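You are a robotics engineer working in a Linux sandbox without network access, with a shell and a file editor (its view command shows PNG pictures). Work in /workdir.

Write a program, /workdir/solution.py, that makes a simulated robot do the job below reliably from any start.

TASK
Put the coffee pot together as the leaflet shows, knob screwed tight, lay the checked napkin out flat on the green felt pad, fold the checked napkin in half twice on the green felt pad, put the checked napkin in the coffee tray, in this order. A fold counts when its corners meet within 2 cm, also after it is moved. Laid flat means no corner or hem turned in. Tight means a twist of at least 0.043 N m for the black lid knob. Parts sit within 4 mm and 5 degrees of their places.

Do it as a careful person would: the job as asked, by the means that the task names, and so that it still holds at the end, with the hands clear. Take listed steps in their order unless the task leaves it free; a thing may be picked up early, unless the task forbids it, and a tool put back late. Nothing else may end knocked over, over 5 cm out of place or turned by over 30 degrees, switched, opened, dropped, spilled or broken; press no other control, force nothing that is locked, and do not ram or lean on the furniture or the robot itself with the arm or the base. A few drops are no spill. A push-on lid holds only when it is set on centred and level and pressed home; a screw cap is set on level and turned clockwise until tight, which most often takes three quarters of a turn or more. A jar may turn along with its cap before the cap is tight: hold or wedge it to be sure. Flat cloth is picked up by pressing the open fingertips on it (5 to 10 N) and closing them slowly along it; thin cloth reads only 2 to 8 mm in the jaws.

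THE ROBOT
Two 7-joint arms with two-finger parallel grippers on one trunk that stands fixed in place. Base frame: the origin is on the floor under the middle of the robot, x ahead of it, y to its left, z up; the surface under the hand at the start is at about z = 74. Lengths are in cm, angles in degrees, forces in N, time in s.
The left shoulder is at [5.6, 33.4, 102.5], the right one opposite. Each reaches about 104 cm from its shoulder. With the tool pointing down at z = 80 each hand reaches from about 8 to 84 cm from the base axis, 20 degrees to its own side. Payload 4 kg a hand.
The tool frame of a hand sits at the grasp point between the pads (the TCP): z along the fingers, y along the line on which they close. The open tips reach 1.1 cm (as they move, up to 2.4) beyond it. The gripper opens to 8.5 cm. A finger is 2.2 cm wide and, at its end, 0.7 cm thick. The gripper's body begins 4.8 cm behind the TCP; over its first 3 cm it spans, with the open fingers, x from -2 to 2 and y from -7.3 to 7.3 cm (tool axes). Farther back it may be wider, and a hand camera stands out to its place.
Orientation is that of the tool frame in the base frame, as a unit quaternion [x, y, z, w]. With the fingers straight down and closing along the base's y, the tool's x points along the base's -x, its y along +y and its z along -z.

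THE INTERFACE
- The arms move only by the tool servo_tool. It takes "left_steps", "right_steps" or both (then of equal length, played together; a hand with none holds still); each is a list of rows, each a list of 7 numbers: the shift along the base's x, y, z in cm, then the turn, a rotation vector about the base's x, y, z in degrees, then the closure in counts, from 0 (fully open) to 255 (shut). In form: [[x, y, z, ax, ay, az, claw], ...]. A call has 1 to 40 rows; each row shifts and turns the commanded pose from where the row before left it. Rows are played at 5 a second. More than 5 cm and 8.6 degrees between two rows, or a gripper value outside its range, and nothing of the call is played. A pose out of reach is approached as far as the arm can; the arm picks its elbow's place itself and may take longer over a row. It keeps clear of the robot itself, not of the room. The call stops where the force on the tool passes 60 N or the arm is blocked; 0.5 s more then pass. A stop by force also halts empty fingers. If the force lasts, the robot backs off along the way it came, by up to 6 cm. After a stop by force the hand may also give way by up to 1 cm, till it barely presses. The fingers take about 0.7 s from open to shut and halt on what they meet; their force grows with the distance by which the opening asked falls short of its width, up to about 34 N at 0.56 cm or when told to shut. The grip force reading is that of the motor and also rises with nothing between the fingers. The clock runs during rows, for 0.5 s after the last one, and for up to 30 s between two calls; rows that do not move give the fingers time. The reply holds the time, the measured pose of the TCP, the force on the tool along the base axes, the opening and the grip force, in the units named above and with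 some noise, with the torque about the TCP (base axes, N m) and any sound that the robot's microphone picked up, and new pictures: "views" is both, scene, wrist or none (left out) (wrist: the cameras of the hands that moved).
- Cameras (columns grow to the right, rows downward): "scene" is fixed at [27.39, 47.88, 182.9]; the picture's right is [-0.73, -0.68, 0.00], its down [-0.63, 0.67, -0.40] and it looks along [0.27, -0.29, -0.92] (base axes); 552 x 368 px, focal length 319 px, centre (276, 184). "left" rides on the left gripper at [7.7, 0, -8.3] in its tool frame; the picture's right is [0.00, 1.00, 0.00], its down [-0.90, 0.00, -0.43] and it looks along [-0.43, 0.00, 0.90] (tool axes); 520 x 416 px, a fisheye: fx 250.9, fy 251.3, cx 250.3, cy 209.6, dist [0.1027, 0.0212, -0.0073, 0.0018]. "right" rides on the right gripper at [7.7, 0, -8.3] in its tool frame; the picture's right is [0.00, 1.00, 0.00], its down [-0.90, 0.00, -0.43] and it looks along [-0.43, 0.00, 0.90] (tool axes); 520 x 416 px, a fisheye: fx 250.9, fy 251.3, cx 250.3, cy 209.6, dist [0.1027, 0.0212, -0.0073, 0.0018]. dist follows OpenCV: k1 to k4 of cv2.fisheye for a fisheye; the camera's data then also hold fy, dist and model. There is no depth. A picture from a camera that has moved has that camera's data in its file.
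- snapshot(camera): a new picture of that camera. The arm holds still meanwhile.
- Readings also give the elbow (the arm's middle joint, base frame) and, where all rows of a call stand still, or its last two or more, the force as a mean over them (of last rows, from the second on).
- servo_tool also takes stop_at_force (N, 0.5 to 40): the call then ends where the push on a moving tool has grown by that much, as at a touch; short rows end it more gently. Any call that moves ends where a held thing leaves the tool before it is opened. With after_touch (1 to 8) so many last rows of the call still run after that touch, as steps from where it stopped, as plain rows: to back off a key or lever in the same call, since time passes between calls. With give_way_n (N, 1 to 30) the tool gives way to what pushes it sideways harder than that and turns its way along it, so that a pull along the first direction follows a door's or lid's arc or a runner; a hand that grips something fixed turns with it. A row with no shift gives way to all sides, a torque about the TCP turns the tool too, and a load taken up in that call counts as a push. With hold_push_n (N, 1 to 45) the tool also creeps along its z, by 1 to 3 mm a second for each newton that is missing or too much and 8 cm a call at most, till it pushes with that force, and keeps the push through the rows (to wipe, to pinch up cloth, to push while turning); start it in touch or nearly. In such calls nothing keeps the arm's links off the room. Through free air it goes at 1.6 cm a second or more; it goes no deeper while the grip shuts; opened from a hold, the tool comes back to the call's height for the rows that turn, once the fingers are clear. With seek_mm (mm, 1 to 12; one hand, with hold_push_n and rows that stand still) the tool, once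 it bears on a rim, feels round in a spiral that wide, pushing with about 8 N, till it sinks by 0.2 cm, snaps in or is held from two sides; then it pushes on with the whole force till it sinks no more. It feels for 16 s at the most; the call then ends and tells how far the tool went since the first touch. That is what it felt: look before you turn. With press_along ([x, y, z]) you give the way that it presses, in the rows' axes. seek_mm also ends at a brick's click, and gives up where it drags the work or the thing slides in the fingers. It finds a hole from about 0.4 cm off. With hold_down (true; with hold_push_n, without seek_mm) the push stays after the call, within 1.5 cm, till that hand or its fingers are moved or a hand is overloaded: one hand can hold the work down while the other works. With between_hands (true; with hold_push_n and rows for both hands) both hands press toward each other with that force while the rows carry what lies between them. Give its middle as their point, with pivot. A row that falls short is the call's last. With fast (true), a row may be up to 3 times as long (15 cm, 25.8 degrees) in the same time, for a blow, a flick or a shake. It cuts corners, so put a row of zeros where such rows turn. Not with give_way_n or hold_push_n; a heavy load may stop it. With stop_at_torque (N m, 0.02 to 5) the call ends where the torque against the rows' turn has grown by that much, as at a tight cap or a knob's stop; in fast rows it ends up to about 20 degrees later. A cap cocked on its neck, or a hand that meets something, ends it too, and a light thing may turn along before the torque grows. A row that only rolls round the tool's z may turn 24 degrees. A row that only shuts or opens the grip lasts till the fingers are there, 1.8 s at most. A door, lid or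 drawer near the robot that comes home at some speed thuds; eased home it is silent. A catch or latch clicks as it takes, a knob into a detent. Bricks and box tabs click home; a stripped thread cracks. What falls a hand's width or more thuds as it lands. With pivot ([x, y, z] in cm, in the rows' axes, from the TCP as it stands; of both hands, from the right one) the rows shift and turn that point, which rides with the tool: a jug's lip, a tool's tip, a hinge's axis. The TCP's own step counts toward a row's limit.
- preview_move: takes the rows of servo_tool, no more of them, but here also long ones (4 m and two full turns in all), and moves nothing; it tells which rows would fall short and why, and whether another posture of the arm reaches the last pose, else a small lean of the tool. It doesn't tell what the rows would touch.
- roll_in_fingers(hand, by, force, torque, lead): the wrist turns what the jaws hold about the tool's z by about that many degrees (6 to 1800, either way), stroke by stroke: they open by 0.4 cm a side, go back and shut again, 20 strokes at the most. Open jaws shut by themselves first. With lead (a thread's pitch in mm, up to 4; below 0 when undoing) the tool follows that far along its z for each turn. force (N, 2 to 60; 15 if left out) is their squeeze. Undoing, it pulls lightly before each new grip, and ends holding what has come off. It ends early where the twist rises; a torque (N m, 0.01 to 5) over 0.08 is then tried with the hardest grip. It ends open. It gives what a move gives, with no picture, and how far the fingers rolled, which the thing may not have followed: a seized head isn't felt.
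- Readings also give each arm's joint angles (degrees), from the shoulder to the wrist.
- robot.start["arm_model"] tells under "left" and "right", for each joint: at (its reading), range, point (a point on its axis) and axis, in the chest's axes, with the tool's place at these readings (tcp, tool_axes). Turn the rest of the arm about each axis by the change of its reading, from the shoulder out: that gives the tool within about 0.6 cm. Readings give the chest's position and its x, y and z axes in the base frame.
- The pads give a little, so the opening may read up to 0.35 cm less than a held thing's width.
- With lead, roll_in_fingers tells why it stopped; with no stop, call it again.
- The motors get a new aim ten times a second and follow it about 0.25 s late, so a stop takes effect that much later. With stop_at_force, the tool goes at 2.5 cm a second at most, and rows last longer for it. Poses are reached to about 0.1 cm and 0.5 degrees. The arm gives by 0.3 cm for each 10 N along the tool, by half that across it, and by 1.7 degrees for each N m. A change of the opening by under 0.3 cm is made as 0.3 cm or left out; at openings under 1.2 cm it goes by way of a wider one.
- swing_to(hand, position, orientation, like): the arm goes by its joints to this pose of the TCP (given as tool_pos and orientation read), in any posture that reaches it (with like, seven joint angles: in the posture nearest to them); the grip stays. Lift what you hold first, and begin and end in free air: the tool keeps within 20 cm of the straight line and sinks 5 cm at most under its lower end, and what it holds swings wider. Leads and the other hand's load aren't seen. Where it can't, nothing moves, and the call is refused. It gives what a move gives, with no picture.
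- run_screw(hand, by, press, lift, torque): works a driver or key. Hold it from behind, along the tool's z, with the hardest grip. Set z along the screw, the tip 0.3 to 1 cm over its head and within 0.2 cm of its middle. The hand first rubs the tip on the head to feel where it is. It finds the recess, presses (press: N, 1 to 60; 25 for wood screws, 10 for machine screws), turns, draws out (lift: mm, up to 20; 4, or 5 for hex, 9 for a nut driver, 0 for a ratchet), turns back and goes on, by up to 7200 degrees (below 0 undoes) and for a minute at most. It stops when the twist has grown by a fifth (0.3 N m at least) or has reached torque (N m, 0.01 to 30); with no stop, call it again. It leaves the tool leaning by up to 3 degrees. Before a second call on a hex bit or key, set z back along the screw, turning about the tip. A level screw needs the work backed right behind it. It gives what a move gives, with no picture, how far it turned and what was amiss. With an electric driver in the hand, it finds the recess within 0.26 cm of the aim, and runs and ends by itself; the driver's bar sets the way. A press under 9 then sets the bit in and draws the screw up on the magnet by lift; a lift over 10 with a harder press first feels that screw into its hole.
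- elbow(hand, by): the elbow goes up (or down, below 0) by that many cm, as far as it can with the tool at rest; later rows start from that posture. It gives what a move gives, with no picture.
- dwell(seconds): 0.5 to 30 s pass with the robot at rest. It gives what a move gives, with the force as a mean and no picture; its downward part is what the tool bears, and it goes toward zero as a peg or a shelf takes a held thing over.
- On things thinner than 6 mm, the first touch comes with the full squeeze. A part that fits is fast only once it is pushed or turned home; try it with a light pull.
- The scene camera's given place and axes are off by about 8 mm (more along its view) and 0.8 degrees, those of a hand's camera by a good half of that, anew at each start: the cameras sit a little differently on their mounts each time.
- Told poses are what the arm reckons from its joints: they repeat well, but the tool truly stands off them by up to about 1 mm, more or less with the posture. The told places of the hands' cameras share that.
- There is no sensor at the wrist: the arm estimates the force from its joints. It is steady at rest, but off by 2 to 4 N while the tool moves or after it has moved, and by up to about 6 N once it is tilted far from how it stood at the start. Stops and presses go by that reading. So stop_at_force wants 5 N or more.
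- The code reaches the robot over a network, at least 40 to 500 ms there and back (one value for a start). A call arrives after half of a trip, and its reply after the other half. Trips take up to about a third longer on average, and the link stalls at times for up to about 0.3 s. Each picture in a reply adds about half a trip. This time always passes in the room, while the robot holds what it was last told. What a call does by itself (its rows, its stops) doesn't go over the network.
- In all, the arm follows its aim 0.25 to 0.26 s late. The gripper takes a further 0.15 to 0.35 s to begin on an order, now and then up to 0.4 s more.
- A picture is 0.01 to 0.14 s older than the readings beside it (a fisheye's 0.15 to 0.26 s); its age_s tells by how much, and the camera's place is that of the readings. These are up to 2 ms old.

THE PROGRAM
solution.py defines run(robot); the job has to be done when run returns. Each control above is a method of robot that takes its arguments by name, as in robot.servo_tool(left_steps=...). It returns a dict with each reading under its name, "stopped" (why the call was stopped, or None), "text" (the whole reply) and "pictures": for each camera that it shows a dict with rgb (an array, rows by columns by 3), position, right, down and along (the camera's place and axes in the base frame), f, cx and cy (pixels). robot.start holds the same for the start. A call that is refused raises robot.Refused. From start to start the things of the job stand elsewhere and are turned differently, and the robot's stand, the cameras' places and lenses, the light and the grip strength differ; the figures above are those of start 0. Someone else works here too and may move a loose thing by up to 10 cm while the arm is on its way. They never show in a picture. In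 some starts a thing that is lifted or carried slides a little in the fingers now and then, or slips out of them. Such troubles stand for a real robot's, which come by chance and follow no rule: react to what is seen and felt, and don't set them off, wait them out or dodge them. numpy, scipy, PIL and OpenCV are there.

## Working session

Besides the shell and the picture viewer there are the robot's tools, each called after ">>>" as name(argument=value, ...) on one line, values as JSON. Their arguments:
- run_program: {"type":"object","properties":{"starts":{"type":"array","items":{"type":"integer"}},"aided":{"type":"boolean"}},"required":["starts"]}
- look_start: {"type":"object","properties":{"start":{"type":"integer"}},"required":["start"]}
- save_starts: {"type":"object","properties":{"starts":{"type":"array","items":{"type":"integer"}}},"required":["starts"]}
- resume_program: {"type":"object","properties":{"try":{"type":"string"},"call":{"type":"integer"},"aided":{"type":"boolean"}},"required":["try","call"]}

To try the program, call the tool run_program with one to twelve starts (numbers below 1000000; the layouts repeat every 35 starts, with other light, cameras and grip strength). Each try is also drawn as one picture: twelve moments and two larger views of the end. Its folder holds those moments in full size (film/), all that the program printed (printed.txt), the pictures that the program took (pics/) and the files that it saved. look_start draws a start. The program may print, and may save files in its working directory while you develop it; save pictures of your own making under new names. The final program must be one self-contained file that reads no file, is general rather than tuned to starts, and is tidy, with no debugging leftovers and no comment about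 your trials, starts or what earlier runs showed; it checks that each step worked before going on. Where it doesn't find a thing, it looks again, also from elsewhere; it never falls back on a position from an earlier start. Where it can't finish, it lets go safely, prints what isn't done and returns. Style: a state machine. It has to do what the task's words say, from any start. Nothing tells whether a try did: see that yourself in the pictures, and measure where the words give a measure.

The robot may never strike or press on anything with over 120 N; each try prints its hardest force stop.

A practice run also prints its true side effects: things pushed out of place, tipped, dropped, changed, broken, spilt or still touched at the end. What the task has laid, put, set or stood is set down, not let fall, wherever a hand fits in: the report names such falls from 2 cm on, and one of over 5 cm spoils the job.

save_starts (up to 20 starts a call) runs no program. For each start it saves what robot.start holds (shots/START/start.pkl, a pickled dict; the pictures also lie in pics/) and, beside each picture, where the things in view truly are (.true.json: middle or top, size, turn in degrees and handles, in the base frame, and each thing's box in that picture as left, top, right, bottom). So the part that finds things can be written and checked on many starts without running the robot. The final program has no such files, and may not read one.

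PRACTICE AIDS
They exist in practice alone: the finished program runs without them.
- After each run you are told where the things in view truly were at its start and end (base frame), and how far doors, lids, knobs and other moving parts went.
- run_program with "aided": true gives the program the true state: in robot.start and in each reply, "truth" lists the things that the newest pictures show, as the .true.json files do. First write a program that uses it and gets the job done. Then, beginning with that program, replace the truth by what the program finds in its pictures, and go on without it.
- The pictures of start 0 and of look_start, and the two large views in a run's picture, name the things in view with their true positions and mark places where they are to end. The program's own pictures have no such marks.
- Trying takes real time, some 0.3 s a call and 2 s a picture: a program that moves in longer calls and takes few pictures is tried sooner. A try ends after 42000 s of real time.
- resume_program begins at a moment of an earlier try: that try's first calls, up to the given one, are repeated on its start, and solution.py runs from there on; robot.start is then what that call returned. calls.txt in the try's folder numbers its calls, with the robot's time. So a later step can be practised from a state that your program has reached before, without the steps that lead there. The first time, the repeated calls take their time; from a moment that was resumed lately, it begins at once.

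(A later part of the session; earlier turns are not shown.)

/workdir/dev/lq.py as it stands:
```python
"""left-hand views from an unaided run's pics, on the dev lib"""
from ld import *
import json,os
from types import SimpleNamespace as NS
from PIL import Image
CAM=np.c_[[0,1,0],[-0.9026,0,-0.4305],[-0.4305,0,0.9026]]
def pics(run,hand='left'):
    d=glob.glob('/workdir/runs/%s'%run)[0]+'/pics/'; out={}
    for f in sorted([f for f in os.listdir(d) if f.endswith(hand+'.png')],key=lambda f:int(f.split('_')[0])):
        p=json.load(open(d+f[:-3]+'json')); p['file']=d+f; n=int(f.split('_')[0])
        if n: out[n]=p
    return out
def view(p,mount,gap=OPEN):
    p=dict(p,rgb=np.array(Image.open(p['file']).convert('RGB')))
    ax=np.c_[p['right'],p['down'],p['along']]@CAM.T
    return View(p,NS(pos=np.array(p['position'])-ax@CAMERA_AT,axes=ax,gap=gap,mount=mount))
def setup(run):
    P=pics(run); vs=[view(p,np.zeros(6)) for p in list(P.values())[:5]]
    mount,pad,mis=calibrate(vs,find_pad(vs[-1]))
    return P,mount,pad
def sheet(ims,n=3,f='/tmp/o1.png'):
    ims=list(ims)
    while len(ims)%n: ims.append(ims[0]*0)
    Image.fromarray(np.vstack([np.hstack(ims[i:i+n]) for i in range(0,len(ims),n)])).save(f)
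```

>>> run_program(starts=[371,372,373,374,375,376,377,378,379,380,381,382], aided=false)

```text
start 371: the program ran to its end; ended at 2734 s after 963 calls; force stops 0; side effects: none; picture: runs/139_start371/film.png
truly, at the start (base frame, cm): blue enamel pot middle [72.0, 21.1, 80.0], turned -14.0 degrees; filter chamber middle [74.5, 37.8, 78.0], turned -20.0 degrees; coffee tamper middle [66.6, 49.9, 76.7], turned -36.0 degrees; water sieve middle [51.5, 41.6, 74.9], turned 10.0 degrees; enamel lid middle [54.4, 22.6, 75.5], turned -79.0 degrees; black lid knob middle [60.5, 38.2, 75.1], turned 154.0 degrees; checked napkin middle [54.0, -38.5, 75.9], its own corners [[49.1, -30.0, 74.1], [43.8, -36.8, 74.9], [63.4, -42.0, 74.1], [56.5, -33.1, 74.1]], 22% lying open; green felt pad top [63.0, -4.7, 74.4], turned -90.0 degrees; coffee tray top [91.1, -30.5, 74.5], turned -115.0 degrees
truly, at the end (base frame, cm): blue enamel pot middle [70.9, 20.8, 80.0], turned -12.0 degrees; filter chamber middle [71.3, 20.6, 88.6], turned 145.0 degrees; enamel lid middle [71.1, 20.7, 93.5], turned 148.0 degrees; black lid knob middle [71.1, 20.7, 95.7], turned 56.0 degrees; checked napkin middle [91.4, -31.0, 74.8], its own corners [[100.2, -26.7, 75.1], [100.7, -26.3, 74.7], [100.7, -26.1, 74.6], [100.0, -27.2, 75.7]], 26% lying open; green felt pad top [63.0, -4.7, 74.4], turned -90.0 degrees; coffee tray top [91.1, -30.5, 74.5], turned -115.0 degrees
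offer: stopped in row 7 (left hand): the held thing left the tool; the commanded pose is now the measured one
bring_near: the move fell short
set_aside: stopped in row 3 (left hand): the held thing left the tool; the commanded pose is now the measured one
fetch_out: stopped in row 15 (left hand): the held thing left the tool; the commanded pose is now the measured one
offer: stopped in row 1 (left hand): the held thing left the tool; the commanded pose is now the measured one
the corners of the fold do not meet
lay_by_two: the fingers do not hold the cloth
lay_by_two: the fingers do not hold the cloth
lay_by_two: the fingers do not hold the cloth
the corners of the fold do not meet

start 372: the program ran to its end; ended at 1031 s after 394 calls; force stops 0; side effects: none; picture: runs/139_start372/film.png
truly, at the start (base frame, cm): blue enamel pot middle [67.7, 22.2, 80.0], turned 6.0 degrees; filter chamber middle [75.3, 41.7, 78.0], turned -163.0 degrees; coffee tamper middle [61.6, 34.1, 76.7], turned -94.0 degrees; water sieve middle [55.2, 53.0, 74.9], turned -53.0 degrees; enamel lid middle [49.5, 28.7, 75.5], turned 47.0 degrees; black lid knob middle [55.1, 41.5, 75.1], turned 49.0 degrees; checked napkin middle [54.4, -30.7, 76.1], its own corners [[51.5, -20.6, 74.5], [45.9, -26.9, 74.1], [51.7, -31.6, 78.4], [58.1, -24.9, 74.1]], 20% lying open; green felt pad top [63.0, -4.7, 74.4], turned -90.0 degrees; coffee tray top [92.4, -37.0, 74.5], turned -112.0 degrees
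truly, at the end (base frame, cm): blue enamel pot middle [67.7, 22.2, 80.0], turned 6.0 degrees; filter chamber middle [68.0, 22.1, 88.6], turned -176.0 degrees; water sieve middle [68.1, 22.0, 91.9], turned 156.0 degrees; enamel lid middle [68.1, 22.1, 93.5], turned -163.0 degrees; black lid knob middle [68.1, 22.1, 95.7], turned -46.0 degrees; checked napkin middle [93.4, -37.0, 74.8], its own corners [[102.4, -32.4, 74.6], [102.8, -32.6, 74.6], [102.8, -32.9, 74.7], [102.1, -33.3, 75.1]], 26% lying open; green felt pad top [63.0, -4.7, 74.4], turned -90.0 degrees; coffee tray top [92.4, -37.0, 74.5], turned -112.0 degrees
lay_by_two: the fingers do not hold the cloth
lay_by_two: the fingers do not hold the cloth
lay_by_two: the fingers do not hold the cloth

start 373: the program ran to its end; ended at 6260 s after 1929 calls; force stops 0; side effects: none; picture: runs/139_start373/film.png
truly, at the start (base frame, cm): blue enamel pot middle [58.2, 25.9, 80.0], turned 4.0 degrees; filter chamber middle [72.2, 47.8, 78.0], turned 77.0 degrees; coffee tamper middle [43.5, 50.9, 76.7], turned 76.0 degrees; water sieve middle [55.7, 39.8, 74.9], turned -103.0 degrees; enamel lid middle [41.4, 23.2, 75.5], turned 5.0 degrees; black lid knob middle [56.7, 55.5, 75.1], turned -76.0 degrees; checked napkin middle [50.3, -24.9, 75.5], its own corners [[40.2, -16.0, 74.5], [39.4, -24.0, 74.7], [60.1, -28.7, 74.1], [49.9, -18.6, 75.8]], 28% lying open; green felt pad top [58.0, 0.3, 74.4], turned -90.0 degrees; coffee tray top [76.1, -32.8, 74.5], turned -77.0 degrees; coffee tray middle [76.1, -32.8, 75.5], turned -77.0 degrees
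truly, at the end (base frame, cm): blue enamel pot middle [58.2, 25.9, 80.0], turned 4.0 degrees; filter chamber middle [58.5, 26.0, 88.6], turned 58.0 degrees; water sieve middle [58.5, 26.0, 91.9], turned 73.0 degrees; enamel lid middle [58.4, 26.0, 93.5], turned -44.0 degrees; black lid knob middle [58.4, 26.0, 95.7], turned -177.0 degrees; checked napkin middle [57.8, -0.6, 74.9], its own corners [[72.3, -4.5, 76.2], [71.7, -4.5, 75.8], [48.4, -11.5, 75.1], [49.1, -11.4, 75.4]], 43% lying open; green felt pad top [58.0, 0.3, 74.4], turned -90.0 degrees; coffee tray top [76.1, -32.8, 74.5], turned -77.0 degrees
pick: the knob is not where it was
lay_by_two: the fingers do not hold the cloth
lay_by_two: the fingers do not hold the cloth
the corners of the fold do not meet
a corner has slipped from the jaws
lay_by_two: the fingers do not hold the cloth
a corner has slipped from the jaws
lay_by_two: no clear way for the left hand
lay_by_two: no clear way for the left hand
the napkin does not lie as it should after 1 folds
the corners of the fold do not meet
the corners of the fold do not meet
the napkin does not lie as it should after 1 folds
lay_by_two: the fingers do not hold the cloth
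lay_by_two: the fingers do not hold the cloth
the napkin does not lie as it should after 1 folds
the napkin does not lie as it should after 1 folds
the napkin does not lie as it should after 1 folds
Not done: laying the napkin out flat; folding the napkin twice; putting the napkin in the tray.

start 374: the program ran to its end; ended at 3485 s after 1079 calls; force stops 0; side effects: none; picture: runs/139_start374/film.png
truly, at the start (base frame, cm): blue enamel pot middle [62.1, 33.4, 80.0], turned 10.0 degrees; filter chamber middle [69.3, 49.7, 78.0], turned -176.0 degrees; coffee tamper middle [56.5, 48.3, 76.7], turned 154.0 degrees; water sieve middle [43.9, 51.1, 74.9], turned -157.0 degrees; enamel lid middle [42.5, 33.3, 75.5], turned 42.0 degrees; black lid knob middle [58.0, 58.1, 75.1], turned -15.0 degrees; checked napkin middle [49.2, -32.1, 75.9], its own corners [[43.1, -22.0, 74.1], [40.6, -32.5, 74.7], [50.9, -34.4, 79.7], [51.1, -24.4, 74.1]], 21% lying open; green felt pad top [58.0, 5.3, 74.4], turned -90.0 degrees; coffee tray top [86.5, -25.0, 74.5], turned -103.0 degrees
truly, at the end (base frame, cm): blue enamel pot middle [62.1, 33.4, 80.0], turned 10.0 degrees; filter chamber middle [62.5, 33.3, 88.6], turned 166.0 degrees; enamel lid middle [62.6, 33.3, 93.5], turned 178.0 degrees; black lid knob middle [62.6, 33.3, 95.7], turned -115.0 degrees; checked napkin middle [86.2, -25.4, 74.8], its own corners [[95.0, -20.3, 75.7], [95.0, -20.6, 75.5], [94.2, -20.1, 75.5], [94.4, -19.9, 75.1]], 26% lying open; green felt pad top [58.0, 5.3, 74.4], turned -90.0 degrees; coffee tray top [86.5, -25.0, 74.5], turned -103.0 degrees
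the corners of the fold do not meet
a corner has slipped from the jaws
the napkin does not lie folded in the tray
lay_by_two: the fingers do not hold the cloth
lay_by_two: the fingers do not hold the cloth

start 375: the program ran to its end; ended at 929 s after 321 calls; force stops 0; side effects: none; picture: runs/139_start375/film.png
truly, at the start (base frame, cm): blue enamel pot middle [69.0, 20.5, 80.0], turned 13.0 degrees; filter chamber middle [74.9, 39.3, 78.0], turned -84.0 degrees; coffee tamper middle [57.7, 46.1, 76.7], turned -62.0 degrees; water sieve middle [40.0, 39.1, 74.9], turned -39.0 degrees; enamel lid middle [47.0, 20.4, 75.5], turned -97.0 degrees; black lid knob middle [64.7, 34.1, 75.1], turned 32.0 degrees; checked napkin middle [47.0, -37.0, 76.2], its own corners [[41.6, -26.9, 74.4], [37.8, -34.2, 75.0], [51.7, -40.9, 74.6], [48.5, -31.2, 75.5]], 19% lying open; green felt pad top [58.0, -4.7, 74.4], turned -90.0 degrees; coffee tray top [77.4, -42.5, 74.5], turned -77.0 degrees
truly, at the end (base frame, cm): blue enamel pot middle [69.0, 20.5, 80.0], turned 13.0 degrees; filter chamber middle [69.3, 20.5, 88.6], turned -104.0 degrees; water sieve middle [69.4, 20.5, 91.9], turned 178.0 degrees; enamel lid middle [69.4, 20.5, 93.5], turned 101.0 degrees; black lid knob middle [69.4, 20.5, 95.7], turned -100.0 degrees; checked napkin middle [76.7, -41.4, 74.8], its own corners [[84.6, -34.7, 74.7], [84.6, -34.5, 74.6], [84.7, -34.9, 74.9], [84.6, -34.5, 74.8]], 26% lying open; green felt pad top [58.0, -4.7, 74.4], turned -90.0 degrees; coffee tray top [77.4, -42.5, 74.5], turned -77.0 degrees; coffee tray middle [77.4, -42.5, 75.5], turned -77.0 degrees

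start 376: the program ran to its end; ended at 903 s after 378 calls; force stops 0; side effects: none; picture: runs/139_start376/film.png
truly, at the start (base frame, cm): blue enamel pot middle [63.3, 30.3, 80.0], turned 13.0 degrees; filter chamber middle [82.3, 46.2, 78.0], turned -128.0 degrees; coffee tamper middle [48.7, 60.4, 76.7], turned 7.0 degrees; water sieve middle [43.1, 44.0, 74.9], turned 96.0 degrees; enamel lid middle [42.5, 28.9, 75.5], turned 75.0 degrees; black lid knob middle [42.6, 52.4, 75.1], turned -60.0 degrees; checked napkin middle [51.5, -29.8, 76.1], its own corners [[45.1, -18.3, 75.1], [43.1, -25.6, 74.3], [54.9, -32.0, 76.5], [58.9, -26.6, 75.0]], 21% lying open; green felt pad top [58.0, 5.3, 74.4], turned -90.0 degrees; coffee tray top [77.4, -31.0, 74.5], turned -62.0 degrees
truly, at the end (base frame, cm): blue enamel pot middle [63.3, 30.3, 80.0], turned 12.0 degrees; filter chamber middle [63.5, 30.3, 88.6], turned 170.0 degrees; enamel lid middle [63.4, 30.4, 93.5], turned -47.0 degrees; black lid knob middle [63.4, 30.4, 95.7], turned -145.0 degrees; checked napkin middle [78.6, -30.8, 74.8], its own corners [[88.5, -32.6, 74.7], [88.7, -32.7, 74.8], [88.5, -32.5, 75.2], [88.7, -32.8, 74.7]], 26% lying open; green felt pad top [58.0, 5.3, 74.4], turned -90.0 degrees; coffee tray top [77.4, -31.0, 74.5], turned -62.0 degrees; coffee tray middle [77.4, -31.0, 75.5], turned -62.0 degrees
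lay_by_two: the fingers do not hold the cloth
lay_by_two: the fingers do not hold the cloth

start 377: the program ran to its end; ended at 1121 s after 441 calls; force stops 0; side effects: none; picture: runs/139_start377/film.png
truly, at the start (base frame, cm): blue enamel pot middle [64.7, 30.8, 80.0], turned -4.0 degrees; filter chamber middle [65.4, 48.3, 78.0], turned -65.0 degrees; coffee tamper middle [50.0, 50.4, 76.7], turned -75.0 degrees; water sieve middle [51.2, 61.6, 74.9], turned 177.0 degrees; enamel lid middle [43.7, 31.6, 75.5], turned 73.0 degrees; black lid knob middle [65.4, 62.6, 75.1], turned -52.0 degrees; checked napkin middle [48.1, -21.3, 76.1], its own corners [[41.1, -11.9, 74.7], [39.5, -19.8, 74.3], [46.8, -24.2, 80.0], [49.5, -15.0, 75.2]], 21% lying open; green felt pad top [58.0, 5.3, 74.4], turned -90.0 degrees; coffee tray top [77.0, -28.6, 74.5], turned -94.0 degrees
truly, at the end (base frame, cm): blue enamel pot middle [64.9, 30.8, 80.0], turned -7.0 degrees; filter chamber middle [65.2, 30.8, 88.6], turned -79.0 degrees; water sieve middle [65.1, 30.6, 91.9], turned 143.0 degrees; enamel lid middle [65.2, 30.6, 93.5], turned -75.0 degrees; black lid knob middle [65.2, 30.6, 95.7], turned -158.0 degrees; checked napkin middle [76.7, -28.0, 74.8], its own corners [[84.4, -21.3, 75.4], [84.6, -22.1, 75.3], [84.0, -20.9, 74.6], [84.7, -20.8, 74.8]], 26% lying open; green felt pad top [58.0, 5.3, 74.4], turned -90.0 degrees; coffee tray top [77.0, -28.6, 74.5], turned -94.0 degrees; coffee tray middle [77.0, -28.6, 75.5], turned -94.0 degrees
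pick: the filter chamber is not where it was
lay_by_two: the fingers do not hold the cloth
lay_by_two: the fingers do not hold the cloth
lay_by_two: the fingers do not hold the cloth

start 378: the program ran to its end; ended at 1009 s after 384 calls; force stops 0; side effects: none; picture: runs/139_start378/film.png
truly, at the start (base frame, cm): blue enamel pot middle [71.5, 27.1, 80.0], turned -5.0 degrees; filter chamber middle [77.5, 43.4, 78.0], turned -168.0 degrees; coffee tamper middle [54.5, 33.4, 76.7], turned -30.0 degrees; water sieve middle [55.6, 56.6, 74.9], turned -49.0 degrees; enamel lid middle [42.7, 24.6, 75.5], turned -10.0 degrees; black lid knob middle [61.9, 44.5, 75.1], turned 106.0 degrees; checked napkin middle [48.6, -32.8, 75.8], its own corners [[42.7, -23.2, 74.1], [39.0, -32.7, 74.9], [54.4, -35.9, 74.1], [51.5, -26.6, 74.1]], 22% lying open; green felt pad top [58.0, 0.3, 74.4], turned -90.0 degrees; coffee tray top [86.1, -32.5, 74.5], turned -73.0 degrees
truly, at the end (base frame, cm): blue enamel pot middle [71.5, 27.1, 80.0], turned -5.0 degrees; filter chamber middle [71.8, 27.1, 88.6], turned 129.0 degrees; water sieve middle [71.8, 27.0, 91.9], turned 44.0 degrees; enamel lid middle [71.8, 27.0, 93.5], turned -178.0 degrees; black lid knob middle [71.8, 27.0, 95.7], turned 23.0 degrees; checked napkin middle [87.2, -32.3, 74.7], its own corners [[92.5, -23.5, 74.7], [92.4, -23.5, 74.6], [93.0, -24.6, 75.2], [92.5, -23.7, 74.8]], 26% lying open; green felt pad top [58.0, 0.3, 74.4], turned -90.0 degrees; coffee tray top [86.1, -32.5, 74.5], turned -73.0 degrees
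lay_by_two: the fingers do not hold the cloth
lay_by_two: the fingers do not hold the cloth

start 379: the program ran to its end; ended at 829 s after 323 calls; force stops 0; side effects: none; picture: runs/139_start379/film.png
truly, at the start (base frame, cm): blue enamel pot middle [67.9, 31.8, 80.0], turned -177.0 degrees; filter chamber middle [59.9, 46.0, 78.0], turned 91.0 degrees; coffee tamper middle [60.8, 59.2, 76.7], turned -95.0 degrees; water sieve middle [46.4, 56.0, 74.9], turned -46.0 degrees; enamel lid middle [44.2, 30.4, 75.5], turned 169.0 degrees; black lid knob middle [45.8, 45.2, 75.1], turned 45.0 degrees; checked napkin middle [50.1, -29.6, 75.8], its own corners [[44.8, -20.7, 74.1], [39.8, -28.2, 75.0], [62.5, -38.6, 74.1], [53.7, -24.4, 74.4]], 23% lying open; green felt pad top [58.0, 5.3, 74.4], turned -90.0 degrees; coffee tray top [82.6, -25.7, 74.5], turned -71.0 degrees
truly, at the end (base frame, cm): blue enamel pot middle [67.9, 31.8, 80.0], turned -177.0 degrees; filter chamber middle [67.6, 31.9, 88.6], turned 93.0 degrees; water sieve middle [67.8, 31.8, 91.9], turned 50.0 degrees; enamel lid middle [67.9, 31.8, 93.5], turned -2.0 degrees; black lid knob middle [67.9, 31.8, 95.7], turned -37.0 degrees; checked napkin middle [82.8, -25.3, 74.8], its own corners [[88.6, -16.6, 75.0], [88.8, -16.7, 74.6], [88.3, -16.5, 74.6], [89.1, -17.8, 75.0]], 26% lying open; green felt pad top [58.0, 5.3, 74.4], turned -90.0 degrees; coffee tray top [82.6, -25.7, 74.5], turned -71.0 degrees

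start 380: the program ran to its end; ended at 429 s after 256 calls; force stops 0; side effects: none; picture: runs/139_start380/film.png
truly, at the start (base frame, cm): blue enamel pot middle [73.4, 31.3, 80.0], turned 5.0 degrees; filter chamber middle [51.4, 41.3, 78.0], turned 154.0 degrees; coffee tamper middle [63.2, 49.6, 76.7], turned -164.0 degrees; water sieve middle [66.8, 61.1, 74.9], turned 86.0 degrees; enamel lid middle [51.7, 28.5, 75.5], turned -95.0 degrees; black lid knob middle [73.9, 50.1, 75.1], turned 139.0 degrees; checked napkin middle [54.6, -28.5, 75.8], its own corners [[45.3, -21.2, 74.1], [44.8, -30.8, 74.1], [61.5, -26.8, 75.2], [51.9, -23.1, 74.9]], 21% lying open; green felt pad top [63.0, 5.3, 74.4], turned -90.0 degrees; coffee tray top [86.5, -30.5, 74.5], turned -113.0 degrees
truly, at the end (base frame, cm): blue enamel pot middle [71.9, 30.7, 80.0], turned 5.0 degrees; filter chamber middle [72.3, 30.7, 88.6], turned 140.0 degrees; water sieve middle [72.3, 30.7, 91.9], turned 59.0 degrees; enamel lid middle [58.4, 31.1, 75.5], turned -98.0 degrees; black lid knob middle [73.9, 50.1, 75.1], turned 139.0 degrees; checked napkin middle [54.6, -28.5, 75.8], its own corners [[45.3, -21.2, 74.1], [44.8, -30.8, 74.1], [61.5, -26.8, 75.2], [51.9, -23.1, 74.9]], 21% lying open; green felt pad top [63.0, 5.3, 74.4], turned -90.0 degrees; coffee tray top [86.5, -30.5, 74.5], turned -113.0 degrees
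pick: the lid is not where it was
pick: the jaws read 0.0 cm on the lid
pick: the jaws read 0.0 cm on the lid
pick: the jaws read 0.0 cm on the lid
pick: the jaws read 0.0 cm on the lid
pick: the jaws read 0.0 cm on the lid
pick: the jaws read 0.0 cm on the lid
pick: the jaws read 0.0 cm on the lid
Not done: putting the coffee pot together; laying the napkin out flat; folding the napkin twice; putting the napkin in the tray.

start 381: the program ran to its end; ended at 3348 s after 1122 calls; force stops 0; side effects: none; picture: runs/139_start381/film.png
truly, at the start (base frame, cm): blue enamel pot middle [71.3, 29.7, 80.0], turned 93.0 degrees; filter chamber middle [69.8, 55.7, 78.0], turned 25.0 degrees; coffee tamper middle [57.7, 35.9, 76.7], turned -99.0 degrees; water sieve middle [41.1, 47.0, 74.9], turned -179.0 degrees; enamel lid middle [41.4, 31.6, 75.5], turned 160.0 degrees; black lid knob middle [70.8, 44.2, 75.1], turned -136.0 degrees; checked napkin middle [49.6, -21.4, 75.7], its own corners [[44.7, -12.0, 74.5], [40.7, -20.9, 74.4], [48.8, -22.6, 77.9], [51.1, -14.1, 74.1]], 21% lying open; green felt pad top [58.0, 5.3, 74.4], turned -90.0 degrees; coffee tray top [76.1, -30.9, 74.5], turned -86.0 degrees
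truly, at the end (base frame, cm): blue enamel pot middle [71.3, 29.7, 80.0], turned 93.0 degrees; filter chamber middle [71.2, 29.9, 88.6], turned -2.0 degrees; water sieve middle [71.4, 29.9, 91.9], turned -57.0 degrees; enamel lid middle [71.3, 29.8, 93.5], turned 9.0 degrees; black lid knob middle [71.3, 29.8, 95.7], turned 111.0 degrees; checked napkin middle [75.4, -30.4, 74.8], its own corners [[82.1, -22.3, 74.6], [81.9, -22.6, 74.7], [82.6, -22.8, 75.1], [83.0, -23.4, 75.5]], 27% lying open; green felt pad top [58.0, 5.3, 74.4], turned -90.0 degrees; coffee tray top [76.1, -30.9, 74.5], turned -86.0 degrees; coffee tray middle [76.1, -30.9, 75.5], turned -86.0 degrees
lay_by_two: the fingers do not hold the cloth
lay_by_two: the fingers do not hold the cloth
the corners of the fold do not meet
lay_by_two: the fingers do not hold the cloth
lay_by_two: the fingers do not hold the cloth
lay_by_two: the fingers do not hold the cloth
lay_by_two: the fingers do not hold the cloth
lay_by_two: the fingers do not hold the cloth
lay_by_two: the fingers do not hold the cloth
the napkin does not lie folded in the tray
lay_by_two: the fingers do not hold the cloth

start 382: the program ran to its end; ended at 1063 s after 391 calls; force stops 0; side effects: none; picture: runs/139_start382/film.png
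truly, at the start (base frame, cm): blue enamel pot middle [65.8, 25.1, 80.0], turned -15.0 degrees; filter chamber middle [68.5, 41.8, 78.0], turned -21.0 degrees; coffee tamper middle [54.9, 41.6, 76.7], turned -92.0 degrees; water sieve middle [41.9, 40.1, 74.9], turned 76.0 degrees; enamel lid middle [43.0, 26.5, 75.5], turned -1.0 degrees; black lid knob middle [62.7, 55.2, 75.1], turned 48.0 degrees; checked napkin middle [48.6, -37.9, 75.9], its own corners [[43.8, -30.4, 74.1], [38.4, -37.2, 75.0], [55.7, -39.8, 74.1], [52.1, -33.1, 74.1]], 22% lying open; green felt pad top [58.0, 0.3, 74.4], turned -90.0 degrees; coffee tray top [81.7, -33.6, 74.5], turned -75.0 degrees
truly, at the end (base frame, cm): blue enamel pot middle [65.8, 25.1, 80.0], turned -15.0 degrees; filter chamber middle [66.2, 24.9, 88.6], turned -38.0 degrees; water sieve middle [66.2, 24.9, 91.9], turned 55.0 degrees; enamel lid middle [66.1, 25.0, 93.5], turned -168.0 degrees; black lid knob middle [66.1, 25.0, 95.7], turned -60.0 degrees; checked napkin middle [81.8, -33.3, 74.8], its own corners [[87.8, -25.0, 75.1], [88.3, -26.5, 75.7], [88.5, -25.4, 74.6], [88.3, -25.5, 74.7]], 26% lying open; green felt pad top [58.0, 0.3, 74.4], turned -90.0 degrees; coffee tray top [81.7, -33.6, 74.5], turned -75.0 degrees
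```

```bash
cd /workdir && cat dev/t_364.py dev/t_su.py; tail -130 runs/139_start380/calls.txt | cut -c1-200 | head -80; ls runs/139_start380/pics | tail -60 | tr '\n' ' '
```

```text
from lq import *
import sys
run=sys.argv[1]
R=pics(run,'right'); L=pics(run,'left')
al=sorted(list(R.items())+list(L.items()),key=lambda a:a[0])
print([(n,p['file'].split('_')[-1][0]) for n,p in al][-30:])
sel=al[-int(sys.argv[2]):][:12]
sheet([label(np.array(Image.open(p['file']).convert('RGB')),p['file'].split('/')[-1]) for n,p in sel],4)
from lq import *
run=sys.argv[1]
L=pics(run,'left'); R=pics(run,'right')
vs=[view(p,np.zeros(6)) for p in list(L.values())[:5]]; ml,pad,_=calibrate(vs,find_pad(vs[-1]))
vs=[view(p,np.zeros(6)) for p in list(R.values())[1:6]]; mr,pad2,_=calibrate(vs,find_pad(vs[-1]))
tray=find_tray(view(list(R.values())[6],mr),pad.centre+[22,-32],pad)
f=lambda r:'Rectangle(np.array(%s),%.2f,np.array(%s))'%(np.round(r.centre,2).tolist(),r.yaw,np.round(r.size,2).tolist())
print('r.pad=%s; r.tray=%s; r.napkin=r.pad.centre'%(f(pad),f(tray))); print('rig.left.mount=np.array(%s); rig.right.mount=np.array(%s)'%(np.round(ml,3).tolist(),np.round(mr,3).tolist()))
127 228.7 s servo_tool
128 230.1 s servo_tool
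129 232.6 s servo_tool
130 232.8 s snapshot
131 235.0 s servo_tool
132 235.2 s snapshot
133 237.3 s servo_tool
134 237.5 s snapshot
135 240.9 s servo_tool
136 241.0 s snapshot
137 246.4 s servo_tool
138 246.5 s snapshot
139 248.5 s servo_tool
140 248.7 s snapshot
141 250.1 s servo_tool
142 251.3 s servo_tool
143 253.2 s servo_tool
144 254.5 s servo_tool
145 256.0 s servo_tool
146 258.7 s servo_tool
147 259.5 s servo_tool
148 262.6 s swing_to
149 264.5 s servo_tool
150 264.6 s snapshot
151 266.8 s servo_tool
152 267.0 s snapshot
153 269.1 s servo_tool
154 269.3 s snapshot
155 272.7 s servo_tool
156 272.8 s snapshot
157 278.0 s servo_tool
158 278.2 s snapshot
159 280.2 s servo_tool
160 280.4 s snapshot
161 281.8 s servo_tool
162 283.2 s servo_tool
163 284.9 s servo_tool
164 286.1 s servo_tool
165 287.6 s servo_tool
166 290.3 s servo_tool
167 290.4 s snapshot
168 292.6 s servo_tool
169 292.8 s snapshot
170 294.9 s servo_tool
171 295.1 s snapshot
172 298.5 s servo_tool
173 298.7 s snapshot
174 302.2 s servo_tool
175 302.4 s snapshot
176 307.0 s servo_tool
177 307.2 s snapshot
178 309.2 s servo_tool
179 309.4 s snapshot
180 310.8 s servo_tool
181 312.2 s servo_tool
182 314.1 s servo_tool
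183 315.4 s servo_tool
184 316.8 s servo_tool
185 319.1 s servo_tool
186 319.3 s snapshot
187 321.5 s servo_tool
188 321.6 s snapshot
189 323.8 s servo_tool
190 323.9 s snapshot
191 327.3 s servo_tool
192 327.5 s snapshot
193 332.9 s servo_tool
194 333.0 s snapshot
195 335.1 s servo_tool
196 335.2 s snapshot
197 336.6 s servo_tool
198 338.3 s servo_tool
199 340.0 s servo_tool
200 341.2 s servo_tool
201 342.7 s servo_tool
202 345.4 s servo_tool
203 346.3 s servo_tool
204 349.6 s swing_to
205 351.5 s servo_tool
206 351.7 s snapshot
198_left.json 198_left.png 200_left.json 200_left.png 202_left.json 202_left.png 204_left.json 204_left.png 207_left.json 207_left.png 209_left.json 209_left.png 211_left.json 211_left.png 219_left.json 219_left.png 221_left.json 221_left.png 223_left.json 223_left.png 225_left.json 225_left.png 227_left.json 227_left.png 229_left.json 229_left.png 240_left.json 240_left.png 242_left.json 242_left.png 245_left.json 245_left.png 247_left.json 247_left.png 249_left.json 249_left.png 251_left.json 251_left.png 253_left.json 253_left.png 261_left.json 261_left.png 263_left.json 263_left.png 265_left.json 265_left.png 267_left.json 267_left.png 269_left.json 269_left.png 272_left.json 272_left.png 279_left.json 279_left.png 281_left.json 281_left.png 283_left.json 283_left.png 285_left.json 285_left.png 
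```

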